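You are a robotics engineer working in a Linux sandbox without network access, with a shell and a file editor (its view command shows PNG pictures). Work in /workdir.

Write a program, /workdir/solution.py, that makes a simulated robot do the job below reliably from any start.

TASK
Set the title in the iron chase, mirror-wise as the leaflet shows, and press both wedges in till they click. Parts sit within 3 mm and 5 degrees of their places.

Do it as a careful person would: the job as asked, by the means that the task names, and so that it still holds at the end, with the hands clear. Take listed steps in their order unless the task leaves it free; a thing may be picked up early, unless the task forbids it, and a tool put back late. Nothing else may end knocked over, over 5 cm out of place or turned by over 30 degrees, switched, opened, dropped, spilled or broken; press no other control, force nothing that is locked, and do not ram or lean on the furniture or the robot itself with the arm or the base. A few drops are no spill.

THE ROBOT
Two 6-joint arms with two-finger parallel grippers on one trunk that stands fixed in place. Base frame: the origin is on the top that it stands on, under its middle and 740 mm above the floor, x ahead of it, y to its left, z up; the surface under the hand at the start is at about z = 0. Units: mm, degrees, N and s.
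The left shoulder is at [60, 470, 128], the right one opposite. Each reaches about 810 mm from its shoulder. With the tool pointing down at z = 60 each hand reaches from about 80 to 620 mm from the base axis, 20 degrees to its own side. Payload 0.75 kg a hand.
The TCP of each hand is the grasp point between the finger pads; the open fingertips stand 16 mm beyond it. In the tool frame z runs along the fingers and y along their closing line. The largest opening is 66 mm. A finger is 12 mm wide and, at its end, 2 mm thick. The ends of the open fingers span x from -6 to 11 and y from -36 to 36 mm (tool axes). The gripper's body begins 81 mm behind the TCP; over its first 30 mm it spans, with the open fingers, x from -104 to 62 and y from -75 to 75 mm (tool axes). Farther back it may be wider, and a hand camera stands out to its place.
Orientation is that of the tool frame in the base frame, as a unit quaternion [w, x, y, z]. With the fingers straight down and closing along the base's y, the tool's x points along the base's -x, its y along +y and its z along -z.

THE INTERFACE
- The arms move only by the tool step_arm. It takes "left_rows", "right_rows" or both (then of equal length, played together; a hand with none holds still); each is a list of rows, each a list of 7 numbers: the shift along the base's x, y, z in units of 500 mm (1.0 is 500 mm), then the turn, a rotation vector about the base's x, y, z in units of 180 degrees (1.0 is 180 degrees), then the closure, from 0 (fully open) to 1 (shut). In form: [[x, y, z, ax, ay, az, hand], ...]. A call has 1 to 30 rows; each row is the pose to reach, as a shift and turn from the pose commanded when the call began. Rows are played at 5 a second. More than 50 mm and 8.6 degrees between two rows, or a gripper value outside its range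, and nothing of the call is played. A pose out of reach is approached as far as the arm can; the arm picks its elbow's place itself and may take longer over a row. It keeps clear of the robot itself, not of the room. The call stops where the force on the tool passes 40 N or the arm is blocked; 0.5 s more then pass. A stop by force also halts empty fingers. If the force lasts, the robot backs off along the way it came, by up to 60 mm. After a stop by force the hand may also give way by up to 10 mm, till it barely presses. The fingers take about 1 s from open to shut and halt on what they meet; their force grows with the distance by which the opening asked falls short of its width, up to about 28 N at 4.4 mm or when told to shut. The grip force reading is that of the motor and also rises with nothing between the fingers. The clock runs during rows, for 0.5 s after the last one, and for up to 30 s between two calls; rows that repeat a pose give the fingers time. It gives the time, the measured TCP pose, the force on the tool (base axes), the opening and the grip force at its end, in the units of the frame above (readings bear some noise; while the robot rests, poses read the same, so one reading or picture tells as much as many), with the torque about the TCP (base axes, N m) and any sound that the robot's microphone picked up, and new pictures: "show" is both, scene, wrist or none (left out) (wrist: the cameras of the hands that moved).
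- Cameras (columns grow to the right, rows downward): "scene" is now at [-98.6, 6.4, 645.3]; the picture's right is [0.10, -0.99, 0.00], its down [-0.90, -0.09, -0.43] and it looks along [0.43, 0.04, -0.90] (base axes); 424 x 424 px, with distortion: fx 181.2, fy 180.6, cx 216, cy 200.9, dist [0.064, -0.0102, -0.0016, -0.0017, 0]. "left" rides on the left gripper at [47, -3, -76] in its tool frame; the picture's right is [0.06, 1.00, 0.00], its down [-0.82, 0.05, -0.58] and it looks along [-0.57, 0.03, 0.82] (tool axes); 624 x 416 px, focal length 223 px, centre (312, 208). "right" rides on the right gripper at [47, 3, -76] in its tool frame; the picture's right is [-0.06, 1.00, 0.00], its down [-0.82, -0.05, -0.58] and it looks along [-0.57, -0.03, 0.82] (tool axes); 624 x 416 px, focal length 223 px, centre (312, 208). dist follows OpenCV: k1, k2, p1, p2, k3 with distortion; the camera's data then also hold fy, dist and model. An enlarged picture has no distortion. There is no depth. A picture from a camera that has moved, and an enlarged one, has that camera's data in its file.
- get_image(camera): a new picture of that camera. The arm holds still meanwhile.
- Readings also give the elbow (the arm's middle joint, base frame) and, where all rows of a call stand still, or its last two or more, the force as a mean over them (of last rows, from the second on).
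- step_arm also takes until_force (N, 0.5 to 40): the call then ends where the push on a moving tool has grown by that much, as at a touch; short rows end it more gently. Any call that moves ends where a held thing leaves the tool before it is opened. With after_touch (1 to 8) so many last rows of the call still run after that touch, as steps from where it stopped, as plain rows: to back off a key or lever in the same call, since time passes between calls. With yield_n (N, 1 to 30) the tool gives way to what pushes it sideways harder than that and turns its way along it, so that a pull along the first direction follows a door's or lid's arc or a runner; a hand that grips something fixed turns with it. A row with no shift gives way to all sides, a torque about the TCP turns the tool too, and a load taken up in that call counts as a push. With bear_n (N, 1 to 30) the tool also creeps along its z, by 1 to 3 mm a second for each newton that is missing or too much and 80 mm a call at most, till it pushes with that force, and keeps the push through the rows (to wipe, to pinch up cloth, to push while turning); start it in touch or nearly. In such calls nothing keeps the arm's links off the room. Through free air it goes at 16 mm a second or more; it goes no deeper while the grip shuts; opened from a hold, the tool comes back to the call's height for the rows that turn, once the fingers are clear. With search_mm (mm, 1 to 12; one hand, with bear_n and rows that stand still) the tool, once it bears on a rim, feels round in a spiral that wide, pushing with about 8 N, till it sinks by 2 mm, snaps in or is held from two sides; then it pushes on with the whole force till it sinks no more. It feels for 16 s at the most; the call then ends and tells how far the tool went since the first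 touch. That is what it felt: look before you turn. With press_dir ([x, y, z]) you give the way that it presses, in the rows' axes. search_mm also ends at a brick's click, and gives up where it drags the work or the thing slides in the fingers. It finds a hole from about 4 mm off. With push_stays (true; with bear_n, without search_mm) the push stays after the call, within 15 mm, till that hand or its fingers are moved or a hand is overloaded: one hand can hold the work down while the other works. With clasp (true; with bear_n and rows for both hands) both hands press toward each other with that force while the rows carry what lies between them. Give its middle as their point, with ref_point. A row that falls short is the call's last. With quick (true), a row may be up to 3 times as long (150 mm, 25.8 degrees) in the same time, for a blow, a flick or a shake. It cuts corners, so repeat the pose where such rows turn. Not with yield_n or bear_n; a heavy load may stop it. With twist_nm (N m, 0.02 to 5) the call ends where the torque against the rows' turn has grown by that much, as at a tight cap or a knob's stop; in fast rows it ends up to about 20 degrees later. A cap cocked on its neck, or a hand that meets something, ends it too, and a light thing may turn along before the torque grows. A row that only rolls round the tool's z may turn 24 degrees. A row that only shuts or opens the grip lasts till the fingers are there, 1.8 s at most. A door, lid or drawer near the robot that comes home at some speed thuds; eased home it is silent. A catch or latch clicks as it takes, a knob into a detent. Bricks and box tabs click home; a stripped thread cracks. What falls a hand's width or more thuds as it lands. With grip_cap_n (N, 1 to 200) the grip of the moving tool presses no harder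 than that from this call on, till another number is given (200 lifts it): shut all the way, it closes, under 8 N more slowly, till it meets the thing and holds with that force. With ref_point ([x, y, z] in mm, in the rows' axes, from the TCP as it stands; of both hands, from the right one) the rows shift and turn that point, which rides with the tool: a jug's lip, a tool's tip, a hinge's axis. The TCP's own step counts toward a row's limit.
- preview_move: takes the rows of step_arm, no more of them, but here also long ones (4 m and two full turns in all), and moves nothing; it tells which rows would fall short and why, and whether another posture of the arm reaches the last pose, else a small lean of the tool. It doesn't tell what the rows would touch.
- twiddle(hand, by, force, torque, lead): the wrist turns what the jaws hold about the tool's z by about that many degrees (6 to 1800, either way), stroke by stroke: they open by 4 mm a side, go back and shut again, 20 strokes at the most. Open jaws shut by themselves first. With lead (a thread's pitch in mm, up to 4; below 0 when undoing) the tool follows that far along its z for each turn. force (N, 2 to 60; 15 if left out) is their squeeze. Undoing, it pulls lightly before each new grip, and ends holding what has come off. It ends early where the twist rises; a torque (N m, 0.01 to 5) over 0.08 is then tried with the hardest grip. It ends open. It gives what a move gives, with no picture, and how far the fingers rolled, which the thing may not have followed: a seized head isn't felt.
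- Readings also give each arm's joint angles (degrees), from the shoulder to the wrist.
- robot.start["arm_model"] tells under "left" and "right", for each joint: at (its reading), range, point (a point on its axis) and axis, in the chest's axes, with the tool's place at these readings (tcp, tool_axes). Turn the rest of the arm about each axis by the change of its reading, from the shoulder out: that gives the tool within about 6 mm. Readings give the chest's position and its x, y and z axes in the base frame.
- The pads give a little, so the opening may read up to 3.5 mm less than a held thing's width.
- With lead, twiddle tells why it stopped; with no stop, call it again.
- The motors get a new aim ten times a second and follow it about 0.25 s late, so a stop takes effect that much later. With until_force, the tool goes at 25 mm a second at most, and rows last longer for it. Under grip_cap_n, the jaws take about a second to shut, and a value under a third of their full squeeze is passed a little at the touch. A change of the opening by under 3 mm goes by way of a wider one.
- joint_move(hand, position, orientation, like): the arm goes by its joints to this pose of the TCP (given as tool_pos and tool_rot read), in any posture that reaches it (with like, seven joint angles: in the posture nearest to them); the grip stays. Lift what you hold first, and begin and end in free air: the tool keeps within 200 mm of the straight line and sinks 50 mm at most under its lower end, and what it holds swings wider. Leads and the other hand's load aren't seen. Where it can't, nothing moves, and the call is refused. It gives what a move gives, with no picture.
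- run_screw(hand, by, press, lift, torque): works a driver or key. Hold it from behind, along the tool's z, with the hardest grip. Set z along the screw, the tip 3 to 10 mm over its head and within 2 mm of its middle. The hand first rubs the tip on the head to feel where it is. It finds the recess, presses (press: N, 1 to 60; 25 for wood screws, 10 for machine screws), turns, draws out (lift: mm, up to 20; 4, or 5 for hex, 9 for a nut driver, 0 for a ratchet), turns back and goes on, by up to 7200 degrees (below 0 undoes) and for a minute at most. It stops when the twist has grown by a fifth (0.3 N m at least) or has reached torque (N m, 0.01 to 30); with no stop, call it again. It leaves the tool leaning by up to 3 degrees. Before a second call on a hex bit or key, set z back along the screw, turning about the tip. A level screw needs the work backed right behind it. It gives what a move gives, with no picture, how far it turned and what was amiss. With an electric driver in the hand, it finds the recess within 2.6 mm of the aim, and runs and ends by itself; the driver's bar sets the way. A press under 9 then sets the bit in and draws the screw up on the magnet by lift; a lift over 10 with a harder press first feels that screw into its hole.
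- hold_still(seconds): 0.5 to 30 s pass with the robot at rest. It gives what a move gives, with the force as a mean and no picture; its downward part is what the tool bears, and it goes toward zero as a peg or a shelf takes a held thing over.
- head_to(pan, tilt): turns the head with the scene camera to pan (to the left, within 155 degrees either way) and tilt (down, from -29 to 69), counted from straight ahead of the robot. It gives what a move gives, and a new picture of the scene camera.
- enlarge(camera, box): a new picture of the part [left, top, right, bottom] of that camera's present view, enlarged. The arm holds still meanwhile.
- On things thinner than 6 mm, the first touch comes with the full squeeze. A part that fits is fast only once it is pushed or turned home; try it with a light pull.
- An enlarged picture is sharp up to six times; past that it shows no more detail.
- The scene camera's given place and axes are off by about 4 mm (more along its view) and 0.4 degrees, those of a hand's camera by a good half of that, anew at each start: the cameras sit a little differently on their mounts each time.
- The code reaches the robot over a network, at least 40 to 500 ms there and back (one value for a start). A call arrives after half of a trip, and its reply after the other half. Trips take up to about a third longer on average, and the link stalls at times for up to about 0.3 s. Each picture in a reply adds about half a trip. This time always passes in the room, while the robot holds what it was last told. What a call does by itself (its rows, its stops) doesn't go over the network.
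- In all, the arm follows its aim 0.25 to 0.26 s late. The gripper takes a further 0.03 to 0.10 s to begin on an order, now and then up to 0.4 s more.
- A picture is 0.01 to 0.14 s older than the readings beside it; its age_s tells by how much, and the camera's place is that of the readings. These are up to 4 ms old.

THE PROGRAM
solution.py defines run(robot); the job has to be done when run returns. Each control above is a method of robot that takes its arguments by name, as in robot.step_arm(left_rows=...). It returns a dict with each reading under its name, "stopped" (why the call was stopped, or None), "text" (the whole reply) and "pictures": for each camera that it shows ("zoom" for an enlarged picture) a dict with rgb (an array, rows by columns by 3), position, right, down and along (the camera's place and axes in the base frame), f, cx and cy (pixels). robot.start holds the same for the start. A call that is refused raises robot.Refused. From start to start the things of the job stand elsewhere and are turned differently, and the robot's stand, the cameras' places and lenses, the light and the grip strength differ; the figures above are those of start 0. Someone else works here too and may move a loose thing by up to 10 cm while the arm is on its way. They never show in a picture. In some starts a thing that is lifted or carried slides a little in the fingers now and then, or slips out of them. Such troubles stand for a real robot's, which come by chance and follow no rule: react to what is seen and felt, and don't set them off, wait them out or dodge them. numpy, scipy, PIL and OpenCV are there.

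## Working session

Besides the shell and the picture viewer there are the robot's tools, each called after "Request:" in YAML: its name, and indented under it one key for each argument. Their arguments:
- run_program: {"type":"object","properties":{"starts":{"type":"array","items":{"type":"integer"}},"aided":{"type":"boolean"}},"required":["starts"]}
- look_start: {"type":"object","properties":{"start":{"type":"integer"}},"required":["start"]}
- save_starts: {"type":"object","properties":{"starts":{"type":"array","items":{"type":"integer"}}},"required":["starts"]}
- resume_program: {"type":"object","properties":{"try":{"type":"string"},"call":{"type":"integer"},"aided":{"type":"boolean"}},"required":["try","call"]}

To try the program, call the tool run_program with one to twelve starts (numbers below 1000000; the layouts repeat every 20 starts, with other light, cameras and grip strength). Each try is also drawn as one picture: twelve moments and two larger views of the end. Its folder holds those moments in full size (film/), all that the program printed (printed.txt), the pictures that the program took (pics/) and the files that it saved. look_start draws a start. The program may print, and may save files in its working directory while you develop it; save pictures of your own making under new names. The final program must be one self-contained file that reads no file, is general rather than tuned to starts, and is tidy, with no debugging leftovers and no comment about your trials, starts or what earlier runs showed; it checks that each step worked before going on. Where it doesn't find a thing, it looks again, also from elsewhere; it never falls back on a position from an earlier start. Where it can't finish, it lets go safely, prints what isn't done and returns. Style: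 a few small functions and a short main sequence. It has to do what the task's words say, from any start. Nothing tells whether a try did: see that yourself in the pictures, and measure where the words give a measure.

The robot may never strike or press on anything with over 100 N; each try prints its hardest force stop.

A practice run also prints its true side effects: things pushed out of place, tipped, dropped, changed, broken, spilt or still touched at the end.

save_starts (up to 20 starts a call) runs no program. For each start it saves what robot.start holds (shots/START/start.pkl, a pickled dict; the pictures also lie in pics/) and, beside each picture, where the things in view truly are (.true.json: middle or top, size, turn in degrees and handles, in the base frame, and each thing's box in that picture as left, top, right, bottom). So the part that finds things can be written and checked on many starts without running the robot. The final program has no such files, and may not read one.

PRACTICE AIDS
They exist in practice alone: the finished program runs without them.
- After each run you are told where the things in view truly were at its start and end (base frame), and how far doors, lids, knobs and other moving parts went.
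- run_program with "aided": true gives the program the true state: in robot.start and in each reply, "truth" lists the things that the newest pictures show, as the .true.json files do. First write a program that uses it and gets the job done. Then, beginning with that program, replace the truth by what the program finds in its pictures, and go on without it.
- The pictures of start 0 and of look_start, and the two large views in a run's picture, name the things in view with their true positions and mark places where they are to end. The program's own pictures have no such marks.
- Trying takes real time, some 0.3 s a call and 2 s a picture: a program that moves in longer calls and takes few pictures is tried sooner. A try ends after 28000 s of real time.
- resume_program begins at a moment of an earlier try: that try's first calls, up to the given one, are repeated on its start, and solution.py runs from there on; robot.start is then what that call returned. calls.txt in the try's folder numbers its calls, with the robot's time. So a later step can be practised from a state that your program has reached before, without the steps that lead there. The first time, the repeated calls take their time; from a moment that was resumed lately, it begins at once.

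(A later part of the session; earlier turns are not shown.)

```bash
cd /workdir && cp -r src src_043 && cat build.sh && wc -l src/*.py
```

```text
#!/bin/bash
cd /workdir
if [ "$1" = final ]; then cat src/p*.py > solution.py; else cat src/p*.py dev/hooks.py > solution.py; fi
python3 -m py_compile solution.py && wc -l solution.py
  148 src/p1_base.py
  254 src/p2_edges.py
  273 src/p3_find.py
  211 src/p4_arm.py
  278 src/p5_plan.py
  299 src/p6_job.py
 1463 total
```

```bash
cd /workdir && cat src/p1_base.py src/p2_edges.py
```

```text
"""Set the title in the iron chase, mirror-wise, and press both wedges home.

The scene camera finds the parts, the chase and what stands in the way. Every grasp and every
insertion is then steered by the hand camera, which measures part and chase against the hand.
Poses are 4 x 4 matrices; units are mm, degrees, N.
"""
import re
from collections import Counter, namedtuple
from contextlib import suppress
from functools import cache, partial
from itertools import islice, product

import cv2
import numpy as np
from numpy.lib.stride_tricks import sliding_window_view
from scipy.ndimage import center_of_mass, gaussian_filter1d, grey_opening, label, maximum_filter, minimum_filter
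from scipy.spatial import ConvexHull
from scipy.spatial.transform import Rotation

# ---------------------------------------------------------------------------------------------
# The job. The chase's frame lies under its middle: x toward the red marks, y toward the wide
# channel. A part's frame is the middle of its body, with the chase's axes once it is set.

CHASE = np.array([176.0, 110.0, 18.0])
FLOOR, CHAMFER_FOOT, CHANNEL_END = 8.0, 16.2, 72.4
TITLE_ROW, ORNAMENT_ROW = 24.0, -28.25
CHANNELS = {TITLE_ROW: 15.7, ORNAMENT_ROW: 11.65}           # middle: half width
MARK_X = (76.2, 84.2)

Kind = namedtuple("Kind", "name size bevel colour turns")   # bevel: round its foot; turns: yaws that look alike
M = Kind("letter M", (29, 30, 20), 0.5, "yellow", (0,))
U = Kind("letter U", (25, 30, 20), 0.5, "yellow", (0,))
B = Kind("letter B", (23, 30, 20), 0.5, "yellow", (0,))
L = Kind("letter L", (21, 30, 20), 0.5, "yellow", (0,))
A = Kind("letter A", (27, 30, 20), 0.5, "yellow", (0,))
ROSETTE = Kind("rosette", (22, 22, 20), 0.5, "yellow", (0, 90, 180, 270))
SPACER = Kind("spacer", (52, 22, 20), 2, "wood", (0, 180))
RED = Kind("red wedge", (16, 30, 22), 3.3, "red", (0, 180))
ORANGE = Kind("orange wedge", (16, 22, 22), 3.3, "orange", (0, 180))
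WEDGES = (RED, ORANGE)

Part = namedtuple("Part", "kind pose")
Step = namedtuple("Step", "kind x y")
# In the leaflet's order. A row's first part keeps off the end wall; the next one pushes it there.
STEPS = (Step(M, -54.2, TITLE_ROW), Step(U, -30.2, TITLE_ROW), Step(B, -5.9, TITLE_ROW),
         Step(L, 16.4, TITLE_ROW), Step(A, 40.7, TITLE_ROW), Step(RED, 63.8, TITLE_ROW),
         Step(SPACER, -42.6, ORNAMENT_ROW), Step(ROSETTE, -8.7, ORNAMENT_ROW),
         Step(SPACER, 28.4, ORNAMENT_ROW), Step(ORANGE, 63.8, ORNAMENT_ROW))


def arc(x, y, rx, ry, first, last):
    return [(x + rx * np.cos(a), y + ry * np.sin(a)) for a in np.radians(np.linspace(first, last, 12))]


STROKE, RELIEF = 3.7, 3.0                                   # a glyph's width and height
GLYPHS = {                                                  # strokes on a type's face, mirrored
    M: [[(-9.5, -10), (-9.5, 10), (0, -4), (9.5, 10), (9.5, -10)]],
    U: [[(-7.1, 10.3)] + arc(0, -3.5, 7.1, 7, 180, 360) + [(7.1, 10.3)]],
    B: [[(6, 0.7), (6, 10.3)] + arc(0, 5.5, 4.8, 4.8, 90, 270) + [(6, 0.7), (6, -10.3)]
        + arc(-0.5, -4.8, 5.6, 5.5, 270, 90)],
    L: [[(5, 10.3), (5, -10.4), (-5.5, -10.4)]],
    A: [[(-8.2, -10.3), (0, 10), (8.2, -10.3)], [(-5, -3.7), (5, -3.7)]],
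    ROSETTE: [arc(0, 0, 4.5, 4.5, 0, 360)]
    + [[(5 * np.cos(a), 5 * np.sin(a)), (7.3 * np.cos(a), 7.3 * np.sin(a))] for a in np.arange(8) * np.pi / 4],
}


class Trouble(Exception):
    """A step did not work out; the job goes on from a fresh look."""


# ---------------------------------------------------------------------------------------------
# Poses

X, Y, Z = np.eye(3)
DOWN = np.diag([-1.0, 1, -1])                               # the fingers point down, closing along y
inv = np.linalg.inv


def unit(v):
    return v / np.maximum(np.linalg.norm(v, axis=-1, keepdims=True), 1e-9)


def pose(position=(0, 0, 0), rotation=np.eye(3)):
    T = np.eye(4)
    T[:3, :3], T[:3, 3] = rotation, position
    return T


def turn(rotvec):
    return Rotation.from_rotvec(rotvec, degrees=True).as_matrix()


def rotvec_of(rotation):
    return Rotation.from_matrix(rotation[:3, :3]).as_rotvec(degrees=True)


def flat(x, y, z=0.0, yaw=0.0):
    return pose((x, y, z), turn(Z * yaw))


def yaw_of(T):
    return np.degrees(np.arctan2(T[1, 0] - T[0, 1], T[0, 0] + T[1, 1]))


def tilt_of(T):
    return np.degrees(np.arccos(np.clip(T[2, 2], -1, 1)))


def wrap(angle):
    return (angle + 180) % 360 - 180


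def moved(T, points):
    return points @ T[:3, :3].T + T[:3, 3]


def shifted(T, shift):
    return pose(shift) @ T


def nudged(T, twist):
    """T, turned about its own origin by twist[3:] and shifted by twist[:3], in the outer axes."""
    return pose(T[:3, 3] + twist[:3], turn(twist[3:]) @ T[:3, :3])


def gap(T, goal):
    """The twist that takes T to goal."""
    return np.r_[goal[:3, 3] - T[:3, 3], rotvec_of(goal[:3, :3] @ T[:3, :3].T)]


def line(start, goal, shift=25.0, angle=5.5, spin=0.0):
    """Poses in even steps from start to goal, which spin by that much about z on the way."""
    twist = gap(nudged(start, np.r_[0, 0, 0, 0, 0, spin]), goal)
    count = int(max(np.linalg.norm(twist[:3]) / shift, np.linalg.norm(twist[3:] + Z * spin) / angle)) + 1
    return [nudged(nudged(start, np.r_[0, 0, 0, 0, 0, share * spin]), share * twist)
            for share in np.arange(1, count + 1) / count]


def lying(kind, x, y, yaw, tip):
    """The pose of a part that lies on the bench, tipped from upright by a rotation vector."""
    return pose((x, y, np.abs(turn(tip)[2]) @ kind.size / 2), turn(Z * yaw) @ turn(tip))


def corners(size):
    return np.array([(x, y, z) for x in (-1, 1) for y in (-1, 1) for z in (-1, 1)]) * np.array(size) / 2


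# ---------------------------------------------------------------------------------------------
# Pictures, and fitting a known shape to the edges in them

LIGHT, REDNESS, YELLOWNESS = np.eye(3)                      # the three tones of a pixel
WARMTH = REDNESS + 0.4 * YELLOWNESS
GREYNESS = 1.5 * (REDNESS - YELLOWNESS)


def tones(rgb):
    """Log brightness and log colour ratios, counted from those of the green mat."""
    rgb = rgb.astype(np.float32) + 10
    r, g, b = np.log(rgb).transpose(2, 0, 1)
    tone = np.dstack([np.log(rgb.mean(2)), r - g, g - b])
    lit = tone[::3, ::3].reshape(-1, 3)
    lit = lit[lit[:, 0] >= np.percentile(lit[:, 0], 90) - 0.9]
    mat = np.median(lit[lit[:, 1] <= np.percentile(lit[:, 1], 20)], 0)
    return tone - np.median(lit[np.abs(lit[:, 1] - mat[1]) <= 0.05], 0)


def camera_pose(picture):
    axes = np.column_stack([picture["right"], picture["down"], picture["along"]])
    return pose(picture["position"], Rotation.from_matrix(axes).as_matrix())


def pixels(picture, camera, points):
    seen = moved(inv(camera), points)
    return seen[..., :2] / np.maximum(seen[..., 2:], 1) * picture["f"] + (picture["cx"], picture["cy"])


def finger_outlines(opening):
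    """Each finger's outline as the hand's camera sees it, in the tool's frame: down its inner edge,
    across its tip, up its outer edge and round its carrier."""
    outline = np.array([(-12.5, 2.2, -24), (-1.2, -0.4, 15), (8.5, -0.4, 15), (8.5, 1.1, 15), (17.2, 15.8, -24),
                        (18, 120, -24), (-20, 120, -50), (-20, 3.9, -50)])
    return [(outline + Y * opening / 2) * (1, side, 1) for side in (-1, 1)]


class View:
    """A picture without distortion. tool and opening tell where a hand camera's fingers are."""

    def __init__(self, tone, lens, camera, tool=None, opening=0.0):
        self.tone, self.lens, self.camera, self.tool, self.opening = tone, lens, camera, tool, opening
        hidden = np.pad(np.zeros(np.subtract(tone.shape[:2], 2), np.uint8), 1, constant_values=1)
        if tool is not None:
            fingers = [np.int32(self.project(moved(tool, finger))) for finger in finger_outlines(opening)]
            cv2.fillPoly(hidden, fingers, 1)
        self.hidden = cv2.dilate(hidden, np.ones((7, 7))) > 0

    @property
    def eye(self):
        return self.camera[:3, 3]

    def project(self, points):
        return pixels(self.lens, self.camera, points) - 0.5

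    def at(self, uv):
        uv = uv.astype(np.float32)
        return cv2.remap(self.tone, uv[..., 0], uv[..., 1], cv2.INTER_LINEAR, borderMode=cv2.BORDER_REPLICATE)

    def plan(self, frame, xs, ys):
        """The tones on a grid in a frame's x-y plane; rows go with xs, columns with ys."""
        grid = np.stack(np.meshgrid(xs, ys, [0.0], indexing="ij"), -1)[:, :, 0]
        return self.at(self.project(moved(frame, grid)))

    def sees(self, points, boxes=()):
        """Which points lie in the picture, and behind neither a finger nor a (pose, size) box."""
        u, v = np.int32(self.project(points).clip(0, np.subtract(self.hidden.shape[::-1], 1))).T
        free = ~self.hidden[v, u]
        for T, size in boxes:
            eye = moved(inv(T), self.eye)
            ray = moved(inv(T), points) - eye + 1e-9
            planes = (np.array([-1, 1])[:, None, None] * (np.array(size) / 2 + (1, 1, RELIEF)) - eye) / ray
            enters, leaves = planes.min(0).max(1), planes.max(0).min(1)
            free &= (enters > leaves) | (enters > 1)
        return free


def edge(a, b, high, tone, pitch):
    """Points from a to b on an edge where the tone rises in the direction high."""
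    a, b = np.array(a, float), np.array(b, float)
    count = max(4, round(np.linalg.norm(b - a) / pitch))
    points = a + (b - a) * ((np.arange(count) + 1) / (count + 1))[:, None]
    return np.hstack([points, np.tile(np.r_[unit(b - a), high, tone], (count, 1))])


def sides(x, y, half_x, half_y):
    """A rectangle's sides as (one end, other end, outward direction)."""
    middle = np.array([x, y, 0.0])
    for out, far, along in ((X, half_x, Y * half_y), (Y, half_y, X * half_x)):
        for sign in (-1, 1):
            yield middle + sign * out * far - along, middle + sign * out * far + along, sign * out


def chase_edges(eye):
    """The chase's edges that show from eye: its outline, the dark channel walls, the red marks."""
    top, edges = Z * CHASE[2], []
    for a, b, out in sides(0, 0, *CHASE[:2] / 2):
        if (eye - a) @ out > 0.06 * eye[2]:
            inset = top - 0.3 * out - 0.3 * Z
            edges += [edge(a + inset, b + inset, -out, LIGHT + GREYNESS, 3), edge(a, b, 0 * out, LIGHT, 4)]
        else:
            inset = top - 0.1 * out - 0.4 * Z
            edges.append(edge(a + inset, b + inset, -out, GREYNESS, 3))
    for row, half in CHANNELS.items():
        for a, b, out in sides(0, row, CHANNEL_END, half):
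            slant, pitch = (a - eye) @ out / eye[2], 4 if out[1] else 2
            if slant > 0.08 or out[0] and slant > -0.6:
                edges.append(edge(a + Z * CHAMFER_FOOT, b + Z * CHAMFER_FOOT, out, LIGHT, pitch))
            if slant > 0.08:
                edges.append(edge(a + Z * FLOOR, b + Z * FLOOR, -out, LIGHT, 1.5 * pitch))
        for a, b, out in sides(np.mean(MARK_X), row, np.ptp(MARK_X) / 2, 8):
            edges.append(edge(a + top, b + top, -out, 0.5 * REDNESS, 2))
    return np.vstack(edges)


@cache
def body(kind):
    """A part's corners, and its edges as (one end, other end, one face's plane, other face's plane)."""
    top = np.array(kind.size) / 2 - 0.1
    rings = (top, top * (1, 1, -1) + Z * kind.bevel, top * (1, 1, -1) - (X + Y) * kind.bevel)
    hull = ConvexHull([ring * (x, y, 1) for ring in rings for x, y in product((-1, 1), repeat=2)])
    edges = [(*hull.points[np.delete(hull.simplices[i], k)], *hull.equations[[i, j]])
             for (i, k), j in np.ndenumerate(hull.neighbors) if j < i and not np.allclose(*hull.equations[[i, j]])]
    return hull.points, [(a, b, one, other) for a, b, one, other in edges if np.linalg.norm(b - a) > 4]


def part_edges(kind, eye):
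    """A part's edges that show from eye: its outline and its creases. A type's face is dark."""
    outline = 0.5 * REDNESS + 0.7 * YELLOWNESS if kind in GLYPHS else REDNESS + 0.2 * LIGHT
    edges = []
    for a, b, *faces in body(kind)[1]:
        shown = sorted((face[:3] for face in faces if face @ (*eye, 1) > 0), key=lambda normal: normal[2])
        on_top = min(a[2], b[2]) > 0
        if len(shown) == 1:
            edges.append(edge(a, b, -a - b, outline + 0.3 * (kind is SPACER and on_top) * LIGHT, 1.2))
        elif shown and kind not in GLYPHS:
            edges.append(edge(a, b, np.zeros(3), LIGHT, 1.2))
        elif shown and on_top:
            inset = 0.2 * Z - 0.5 * shown[0]
            edges.append(edge(a + inset, b + inset, shown[0], LIGHT + 0.5 * YELLOWNESS, 1.2))
    return np.vstack(edges)


def finger_edges(opening, eye):
    """The edges of the dark fingers near their tips."""
    return np.vstack([edge(finger[k], finger[k + 1], high * np.sign(finger[0, 1]) * Y + (k == 3) * X, LIGHT, 1)
                      for finger in finger_outlines(opening) for k, high in ((0, -1), (1, -1), (3, 1))])


def edge_profiles(view, edges, T, freedom, boxes):
    """For the visible edge points: how each moves across its edge (pixels per unit of freedom),
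    the offsets (pixels) searched across it, how strong a fitting edge is at each offset, along
    which axis its edge runs (-1 for a crease, which may be too faint to see), and pixels to the mm."""
    edges = edges(moved(inv(T), view.eye))
    edges = edges[view.sees(moved(T, edges[:, :3]), boxes)]
    if len(edges) < 15:
        return None
    points = moved(T, edges[:, :3])
    uv = view.project(points)
    along = unit(view.project(points + 0.1 * edges[:, 3:6] @ T[:3, :3].T) - uv)
    across = along[:, ::-1] * (1, -1)
    rise = np.sign(((view.project(points + 0.01 * edges[:, 6:9] @ T[:3, :3].T) - uv) * across).sum(1))
    motions = freedom[:, None, :3] + np.cross(np.radians(freedom[:, None, 3:]), points - T[:3, 3])
    slope = ((view.project(points + 0.01 * motions) - uv) * across).sum(2).T / 0.01
    reach = np.clip(3.5 * np.linalg.norm(slope, axis=1).max(), 8, 80) // 1
    offsets = np.arange(-reach, reach + 0.1, 0.5)
    line = uv[:, None] + across[:, None] * offsets[:, None]
    tone = sum(view.at(line + k * along[:, None]) for k in (-2, -1, 0, 1, 2)) / 5
    step = 6 * gaussian_filter1d(np.einsum("nsc,nc->ns", tone, edges[:, 9:]), 1.6, order=1, mode="nearest")
    strength = np.where(rise[:, None] == 0, np.abs(step), step * rise[:, None])
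    axis = np.where(rise == 0, -1, np.abs(edges[:, 3:6]).argmax(1))
    return slope, offsets, strength, axis, view.lens["f"] / moved(inv(view.camera), points)[:, 2]


def edge_peaks(offsets, strength):
    """Where the profiles peak (between samples too), and how much each peak counts."""
    before, after = np.roll(strength, 1, 1), np.roll(strength, -1, 1)
    peak = (strength > before) & (strength >= after) & (strength > 0.04)
    peak[:, [0, -1]] = False
    where = offsets + 0.25 * (after - before) / np.maximum(2 * strength - before - after, 1e-6) * peak
    rival = maximum_filter(strength, (1, 13))
    return where, peak * np.tanh(strength / 0.2) * (strength / np.maximum(rival, 1e-6)) ** 2


def best_guess(slope, offsets, worth):
    """The setting of the freedoms that lays most points on edges, by narrowing random trials."""
    rng = np.random.default_rng(0)
    count, n = 1200, slope.shape[1]
    trials = 1.3 * rng.standard_normal((3 * count, n))
    for _ in range(6):
        shifts = trials @ slope.T
        blur = np.clip(0.22 * np.median(shifts.std(0)), 0.7, 6)
        near = np.tanh(gaussian_filter1d(worth, 2 * blur, mode="constant") * 5 * blur)
        index = np.rint(2 * (shifts - offsets[0])).astype(int).clip(0, len(offsets) - 1)
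        score = near[np.arange(len(slope)), index].mean(1) - 0.004 * (trials ** 2).sum(1)
        best = trials[np.argsort(-score)[:40]]
        spread = 0.6 * (best - best.mean(0)).T @ rng.standard_normal((40, count)) / np.sqrt(40)
        trials = best[rng.integers(40, size=count)] + spread.T
    return best[0]


Fit = namedtuple("Fit", "pose used support doubt closeness")


def freedoms(doubts, frame):
    """Twists of these sizes along and about a frame's axes."""
    return (np.diag(doubts).reshape(6, 2, 3) @ frame[:3, :3].T).reshape(6, 6)


def fit_from(view, edges, start, freedom, boxes, used):
    """One run of fit_edges, which begins with that much of each freedom used."""
    n = len(freedom)
    room = np.eye(n)
    for stage in range(4):
        profiles = edge_profiles(view, edges, nudged(start, used @ freedom), room @ freedom, boxes)
        if profiles is None:
            return Fit(start, 0 * used, 0.0, np.full(3, 99.0), 0.0)
        slope, offsets, strength, axis, scale = profiles
        where, worth = edge_peaks(offsets, strength)
        change = best_guess(slope, offsets, worth) if stage < 2 else np.zeros(n)
        rows = np.arange(len(slope))
        for width in ((3, 2, 1.5), (2, 1.5, 1), (1.5, 1, 1), (1, 0.8, 0.8))[stage]:
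            miss = where - (slope @ change)[:, None]
            weight = worth / (1 + (miss / width) ** 2) ** 2
            pick = weight.argmax(1)
            miss, weight = miss[rows, pick], weight[rows, pick]
            normal = slope.T @ (slope * weight[:, None]) / (2 * width) ** 2 + room @ room.T
            pull = slope.T @ (weight * miss) / (2 * width) ** 2 - room @ (used + change @ room)
            change = change + np.linalg.solve(normal, pull)
        used = used + change @ room
        spread = room.T @ inv(normal) @ room
        room = np.linalg.cholesky(inv(inv(25 * spread + 0.01 * np.eye(n)) + 4 * np.eye(n))).T
    T = nudged(start, used @ freedom)
    own = freedom[:, :3] @ T[:3, :3]
    on_edge = (np.abs(miss) < np.maximum(1.2 * scale, 2)) & (worth[rows, pick] > 0.25)
    support = min((on_edge[axis == k].sum() + 2) / (np.sum(axis == k) + 2) for k in (0, 1))
    closeness = np.sum((worth[rows, pick] / (1 + (2 * miss / scale) ** 2))[axis >= 0]) / (np.sum(axis >= 0) + 20)
    return Fit(T, used, support, np.sqrt(np.diag(own.T @ spread @ own)), closeness)


def fit_edges(view, edges, start, freedom, boxes=(), retries=10):
    """Fit a shape's pose. freedom lists the twists (one standard deviation each) by which it may
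    differ from start. Gives the pose, how much of each freedom it took, the share of the visible
    edge points that lie on an edge (the lesser of lengthwise and crosswise), and the doubt (mm)
    left in its position. A poor fit is tried anew from other guesses, with more freedom."""
    best = fit_from(view, edges, start, freedom, boxes, np.zeros(len(freedom)))
    scatter = np.linspace(0, 0.9, retries)[:, None]
    for guess in scatter * np.random.default_rng(0).standard_normal((retries, len(freedom))):
        if best.support < 0.75:
            fit = fit_from(view, edges, start, 2 * freedom, boxes, guess)
            best = fit._replace(used=2 * fit.used) if fit.support > best.support + 0.12 else best
    return best
```

```bash
cd /workdir && cat src/p3_find.py
```

```text
# ---------------------------------------------------------------------------------------------
# Finding things with the scene camera

BENCH_X, BENCH_Y = np.arange(-40.0, 620), np.arange(-420.0, 520)
PANS = (0, 0, -8, 4)                                        # of the head, look after look
LEAFLET_SLOPE = 2.45
Found = namedtuple("Found", "kind pose score")


def bench_view(robot, pan=0):
    """Six enlarged pictures, joined into one that looks straight down at one pixel to the mm."""
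    wide = robot.head_to(pan=pan, tilt=60)["pictures"]["scene"]
    grid = np.stack(np.meshgrid(BENCH_X, BENCH_Y, [0.0], indexing="ij"), -1)[:, :, 0]
    tone, weight = 0, 1e-6
    for v in (-0.13, 0.22):
        for u in np.array([-0.52, -0.1, 0.32]) + 0.5 * np.radians(pan):
            box = (np.array([u, v, u, v]) + (-0.25, -0.25, 0.25, 0.25)) * wide["f"] + (wide["cx"], wide["cy"]) * 2
            tile = robot.enlarge(camera="scene", box=[round(b) for b in box])["pictures"]["zoom"]
            view = View(tones(tile["rgb"]), tile, camera_pose(tile))
            uv = view.project(grid)
            share = np.minimum(uv, len(view.tone) - 1 - uv).min(-1, keepdims=True).clip(0, 40)
            tone, weight = tone + share * view.at(uv), weight + share
    eye = view.eye
    lens = dict(f=eye[2], cx=eye[1] - BENCH_Y[0] + 0.5, cy=eye[0] - BENCH_X[0] + 0.5)
    return View(np.float32(tone / weight), lens, pose(eye, np.column_stack([Y, X, -Z])))


def warm(tone):
    """1 where the tone is that of brass, wood or a wedge, 0 on the mat."""
    return np.clip((tone @ WARMTH - 0.08) / 0.14, 0, 1).astype(np.float32)


def foreign(tone):
    """1 where the tone is not that of the mat."""
    return np.clip((np.hypot(tone[..., 1], 0.5 * tone[..., 2]) - 0.05) / 0.06, 0, 1).astype(np.float32)


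def turned_grid(reach, pitch, yaw):
    """A square grid's points, in the axes of a thing that is turned by yaw."""
    ticks = np.arange(-reach, reach + 1, pitch)
    return np.stack(np.meshgrid(ticks, ticks, indexing="ij"), -1) @ turn(Z * yaw)[:2, :2]


def contrast(inside, around):
    return (inside / inside.sum() - around / around.sum()).astype(np.float32)


def peak_of(scores):
    return scores.max(), np.array(np.unravel_index(scores.argmax(), scores.shape))


def find_chase(view):
    """The chase's pose: a slab of its size on the mat, with two red marks at one end."""
    xs, ys = np.arange(-100.0, 640, 3), np.arange(-440.0, 520, 3)
    tone = view.plan(pose(Z * CHASE[2]), xs, ys)
    slab, red = foreign(tone), np.clip((tone[..., 1] - 0.5 * tone[..., 2] - 0.3) / 0.4, 0, 1)
    best = (-1, None)
    for yaw in range(0, 360, 4):
        local = turned_grid(120, 3, yaw)
        beyond = (np.abs(local) - CHASE[:2] / 2).max(-1)
        off_mark = np.min([(np.abs(local - (np.mean(MARK_X), row)) - (4, 8)).max(-1) for row in CHANNELS], 0)
        scores = cv2.matchTemplate(slab, contrast(beyond < 0, (beyond > 6) & (beyond < 18)), cv2.TM_CCORR)
        scores += 0.5 * cv2.matchTemplate(red, contrast(off_mark < 1, (off_mark > 3) & (off_mark < 6)), cv2.TM_CCORR)
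        score, (i, j) = peak_of(scores)
        if score > best[0]:
            best = (score, flat(xs[i] + 120, ys[j] + 120, 0, yaw))
    fit = fit_edges(view, chase_edges, best[1], np.diag([2.5, 2.5, 0.5, 0.1, 0.1, 2]))
    if best[0] < 0.9:
        raise Trouble("the chase is not seen")
    return flat(*fit.pose[:2, 3], 0, yaw_of(fit.pose))


def match_outline(view, warmth, kind, spot):
    """The pose near spot in which a part's silhouette covers most warm pixels and leaves fewest."""
    best = Found(kind, None, -1)
    middle, reach = view.project(spot), max(kind.size) // 2
    patch = cv2.getRectSubPix(warmth, (97 + 2 * reach,) * 2, tuple(middle))
    for yaw in range(0, 180, 5):
        T = flat(*spot, yaw)
        outline = np.float32(view.project(moved(T, corners(kind.size))) - middle + 48)
        inside = cv2.fillConvexPoly(np.zeros((97, 97), np.uint8), np.int32(cv2.convexHull(outline) * 8), 1, shift=3)
        around = cv2.dilate(inside, np.ones((9, 9))) - inside
        score, at = peak_of(cv2.matchTemplate(patch, contrast(inside, around), cv2.TM_CCORR))
        if score > best.score:
            best = Found(kind, shifted(T, np.r_[at - reach, 0] * (1 - spot[2] / view.eye[2])), score)
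    return best


@cache
def face_patterns(kind):
    """A type's face at many yaws: the yaws, which pixels are face, and the glyph's pattern on them."""
    picture = np.zeros((161, 161), np.float32)
    for stroke in GLYPHS[kind]:
        cv2.polylines(picture, [np.int32(np.rint(np.array(stroke) * 4 + 80))], False, 1, round(4 * STROKE))
    picture = cv2.GaussianBlur(picture, (0, 0), 2.5)
    yaws = np.arange(0, 360 // len(kind.turns), 4)
    local = np.float32([turned_grid(20, 1, yaw).reshape(-1, 2) for yaw in yaws])
    face = np.float32((np.abs(local) < np.array(kind.size[:2]) / 2 - 1).all(-1))
    glyph = cv2.remap(picture, local * 4 + 80, None, cv2.INTER_LINEAR) * face
    return yaws, face, unit(glyph - face * (glyph.sum(1) / face.sum(1))[:, None])


def match_glyph(view, kind, spot, reach=10):
    """The pose near spot in which a type's face correlates best with the picture."""
    yaws, face, glyph = face_patterns(kind)
    ticks = np.arange(-20.0 - reach, 21 + reach)
    light = view.plan(pose(spot + Z * (kind.size[2] / 2 + 0.8 * RELIEF)), ticks, ticks)[..., 0]
    patches = sliding_window_view(light, (41, 41)).reshape(-1, 41 * 41)
    spread = patches ** 2 @ face.T - (patches @ face.T) ** 2 / face.sum(1)
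    score, (at, yaw) = peak_of(patches @ glyph.T / np.sqrt(spread.clip(1)))
    shift = np.array(divmod(at, 2 * reach + 1)) - reach
    return Found(kind, flat(*spot + np.r_[shift, 0], yaws[yaw]), score)


def shows_glyph(view, kind, T):
    """Whether the upright part at T has the face of its kind, the right way round."""
    if kind not in GLYPHS:
        return True
    found = match_glyph(view, kind, T[:3, 3], reach=3)
    return found.score > 0.55 and any(abs(wrap(yaw_of(inv(T) @ found.pose) - yaw)) < 20 for yaw in kind.turns)


def is_bare(view, spot, load):
    """Whether the mat shows round a spot, as far as the fingers and their load let it be seen."""
    points = spot + [(x, y, 0) for x, y in product(range(-28, 29, 2), repeat=2) if np.hypot(x, y) < 29]
    return np.sum((view.at(view.project(points)[None])[0] @ REDNESS > 0.15) & view.sees(points, [load])) < 25


def colour_of(tone):
    """The colour of a patch of warm pixels."""
    _, redness, yellowness = np.median(tone, 0)
    if redness > min(0.38 + 0.3 * yellowness, 0.5):
        return "red" if redness - 0.5 * yellowness > 0.72 else "orange"
    return "yellow" if yellowness > 0.8 else "wood"


def blobs(mask, clutter, apart):
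    """How much each pixel is like the middle of a small thing that stands free, and where that peaks."""
    blob = cv2.GaussianBlur(mask, (0, 0), 7) - cv2.GaussianBlur(clutter, (0, 0), 24)
    return blob, np.argwhere((blob > 0.25) & (blob == maximum_filter(blob, apart)))


def find_parts(view, chase, wanted):
    """The likeliest parts on the mat outside the chase; wanted counts them by kind."""
    warmth = warm(view.tone)
    found = []
    for i, j in blobs(warmth, foreign(view.tone), 21)[1]:
        spot = np.array([BENCH_X[i], BENCH_Y[j], 0])
        spot += (view.eye - spot) * 11 / view.eye[2]
        near = np.s_[max(i - 7, 0):i + 8, max(j - 7, 0):j + 8]
        if (np.abs(moved(inv(chase), spot)) < CHASE / 2 + 5)[:2].all() or warmth[near].mean() < 0.5:
            continue
        colour = colour_of(view.tone[near][warmth[near] > 0.5])
        for kind in wanted:
            spot[2] = kind.size[2] / 2
            if kind in GLYPHS:
                found.append(match_glyph(view, kind, spot))
            elif kind.colour == colour:
                found.append(match_outline(view, warmth, kind, spot))
    parts = []
    for kind, T, score in sorted(found, key=lambda part: -part.score):
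        apart = all(np.linalg.norm(gap(T, other.pose)[:2]) > 17 for other in parts)
        if score > 0.75 and apart and sum(other.kind == kind for other in parts) < wanted[kind]:
            parts.append(Part(kind, T))
    return parts


def slots(step):
    """The poses, in the chase's frame, in which a step's part looks right."""
    return [flat(step.x, step.y, FLOOR + step.kind.size[2] / 2, yaw) for yaw in step.kind.turns]


def find_set(view, chase, step):
    """A step's part, posed in the chase's frame, if it is seen in its slot."""
    kind, slot = step.kind, slots(step)[0]
    if kind in GLYPHS:
        found = match_glyph(view, kind, (chase @ slot)[:3, 3], reach=9)
        there = inv(chase) @ found.pose
        right = found.score > 0.75 and any((np.abs(gap(there, T)) < (8, 3, 1, 1, 1, 8)).all() for T in slots(step))
        return Part(kind, there) if right else None
    xs, ys = (np.arange(4 - side / 2, side / 2 - 3) for side in kind.size[:2])
    top = view.plan(chase @ shifted(slot, Z * kind.size[2] / 2), xs, ys).reshape(-1, 3)
    filled = np.mean(top @ (WARMTH + 0.4 * LIGHT) > 0.2) > 0.85
    return Part(kind, slot) if filled and colour_of(top) == kind.colour else None


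def cover(view, boxes, margin):
    """The pixels that (pose, size) boxes take up, with a margin in mm."""
    covered = np.zeros(view.tone.shape[:2], np.uint8)
    for T, size in boxes:
        outline = view.project(moved(T, corners(np.add(size, (2 * margin, 2 * margin, margin)))))
        cv2.fillConvexPoly(covered, np.int32(cv2.convexHull(np.float32(outline))), 1)
    return covered > 0


def find_strays(view, chase, boxes):
    """Where something with a part's colour lies that no box explains, likeliest place first."""
    marks = [(chase @ pose((np.mean(MARK_X), row, CHASE[2])), (8, 16, 0)) for row in CHANNELS]
    vivid = warm(view.tone) * (view.tone > (0, 0.5, 0.45)).any(-1) * ~cover(view, boxes[1:] + marks, 2)
    blob, peaks = blobs(vivid, foreign(view.tone) * ~cover(view, boxes, 3), 61)
    spots = []
    for i, j in sorted(peaks, key=lambda at: -blob[tuple(at)]):
        near = np.s_[max(i - 35, 0):i + 36, max(j - 35, 0):j + 36]
        spot = np.r_[center_of_mass(blob[near] > 0.6 * blob[i, j]), 0] + (BENCH_X[near[0]][0], BENCH_Y[near[1]][0], 0)
        spots.append(spot + (view.eye - spot) * (25 if cover(view, boxes[:1], 0)[i, j] else 11) / view.eye[2])
    return spots


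def outline_on_bench(points):
    return np.int32(cv2.convexHull(np.float32(points[:, 1::-1] - (BENCH_Y[0], BENCH_X[0]))))


def standing_heights(view, boxes):
    """How high things may stand on each mm of the bench, the (pose, size) boxes left out.
    Wide things at the back are the wall and the leaflets that lean on it. Any other thing is as
    high as the mat is hidden behind it, and tall only near its front."""
    patches = label((cv2.blur(foreign(view.tone), (5, 5)) < 0.6) | cover(view, boxes, 4))[0]
    hidden = (patches == 0) | (np.bincount(patches.ravel())[patches] < 1000)    # small green patches are not the mat
    shadow = View(np.uint8(hidden), view.lens, view.camera)
    above = [shadow.plan(pose(Z * z), BENCH_X, BENCH_Y) for z in range(0, 200, 5)]
    below = [shadow.plan(pose(Z * z), BENCH_X, BENCH_Y) for z in range(-45, 0, 5)]
    heights = np.minimum(5.0 * np.minimum.accumulate(above).sum(0), 95 - 55 * np.min(below, 0))
    heights[:, :45] = 95 * (heights[:, :45] > 0)            # what these hide is off the map
    back = cv2.morphologyEx(np.min(above, 0) * (BENCH_X > 250)[:, None], cv2.MORPH_OPEN, np.ones((1, 71)))
    foot = len(back) - np.minimum.accumulate(back[::-1]).sum(0, int)
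    wall = int(np.percentile(foot, 85))
    heights[np.arange(len(back))[:, None] > minimum_filter(foot, 31) - 4] = 0
    flank = maximum_filter(foot, 9) - minimum_filter(foot, 9) > 7
    foot = grey_opening(np.where(flank, wall, foot), 45)
    heights = heights.clip(min=LEAFLET_SLOPE * (np.arange(len(back))[:, None] - minimum_filter(foot, 21) + 2))
    heights[wall:] = 400
    return heights


# ---------------------------------------------------------------------------------------------
# How a fallen part lies, from several views of the hand's camera

def face_fit(view, kind, T):
    """How well the faces that show suit a part at T: a type's top is patterned, all else is plain."""
    half, eye, score = np.array(kind.size) / 2, moved(inv(T), view.eye), 0
    grid = np.array(list(product(np.linspace(-0.75, 0.75, 11), repeat=2)))
    plane = np.insert(grid, 2, 1, 1)
    for k, sign in product(range(3), (-1, 1)):
        light = view.at(view.project(moved(T, np.insert(grid, k, sign, 1) * half))[None])[0, :, 0]
        rough = min(np.std(light - plane @ np.linalg.lstsq(plane, light)[0]), 0.25)
        facing = np.clip(2 * sign * unit(eye - sign * half)[k], 0, 1)
        score += facing * (3 * (rough - 0.15) if kind in GLYPHS and (k, sign) == (2, 1) else 0.04 - rough)
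    return score


def guesses(kind, spot, on_chase):
    """(head start, pose, freedom) for the ways that a part may lie: on a face, or anyhow on the chase."""
    for axis, tip, yaw in product((X, Y), (0, 45, 90, 135, 180), range(0, 360, 30)):
        T = lying(kind, *spot[:2], yaw, tip * axis)
        if tip % 180 == 0 and (axis is Y or yaw >= 180) or tip == 180 and kind not in GLYPHS:
            continue
        if tip % 90 == 0:
            yield 0.05 + 0.03 * (tip == 0), T, np.diag([5, 5, 1, 0.7, 0.7, 10])
        for z in (25, 40) if on_chase else ():
            yield 0, shifted(T, Z * (z - T[2, 3])), np.diag([5, 5, 4, 10, 10, 10])


def fit_fallen(views, kind, trials, boxes):
    """The best of some guesses at a part's pose, each fitted to one view after the other, and its score."""
    for view in views:
        fitted = []
        for score, T, freedom in trials:
            fit = fit_edges(view, partial(part_edges, kind), T, freedom, boxes, retries=0)
            fitted.append((score + (fit.closeness + face_fit(view, kind, fit.pose)) / len(views), fit.pose, freedom))
        trials = sorted(fitted, key=lambda trial: -trial[0])[:36]
    return Found(kind, trials[0][1], trials[0][0])
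```

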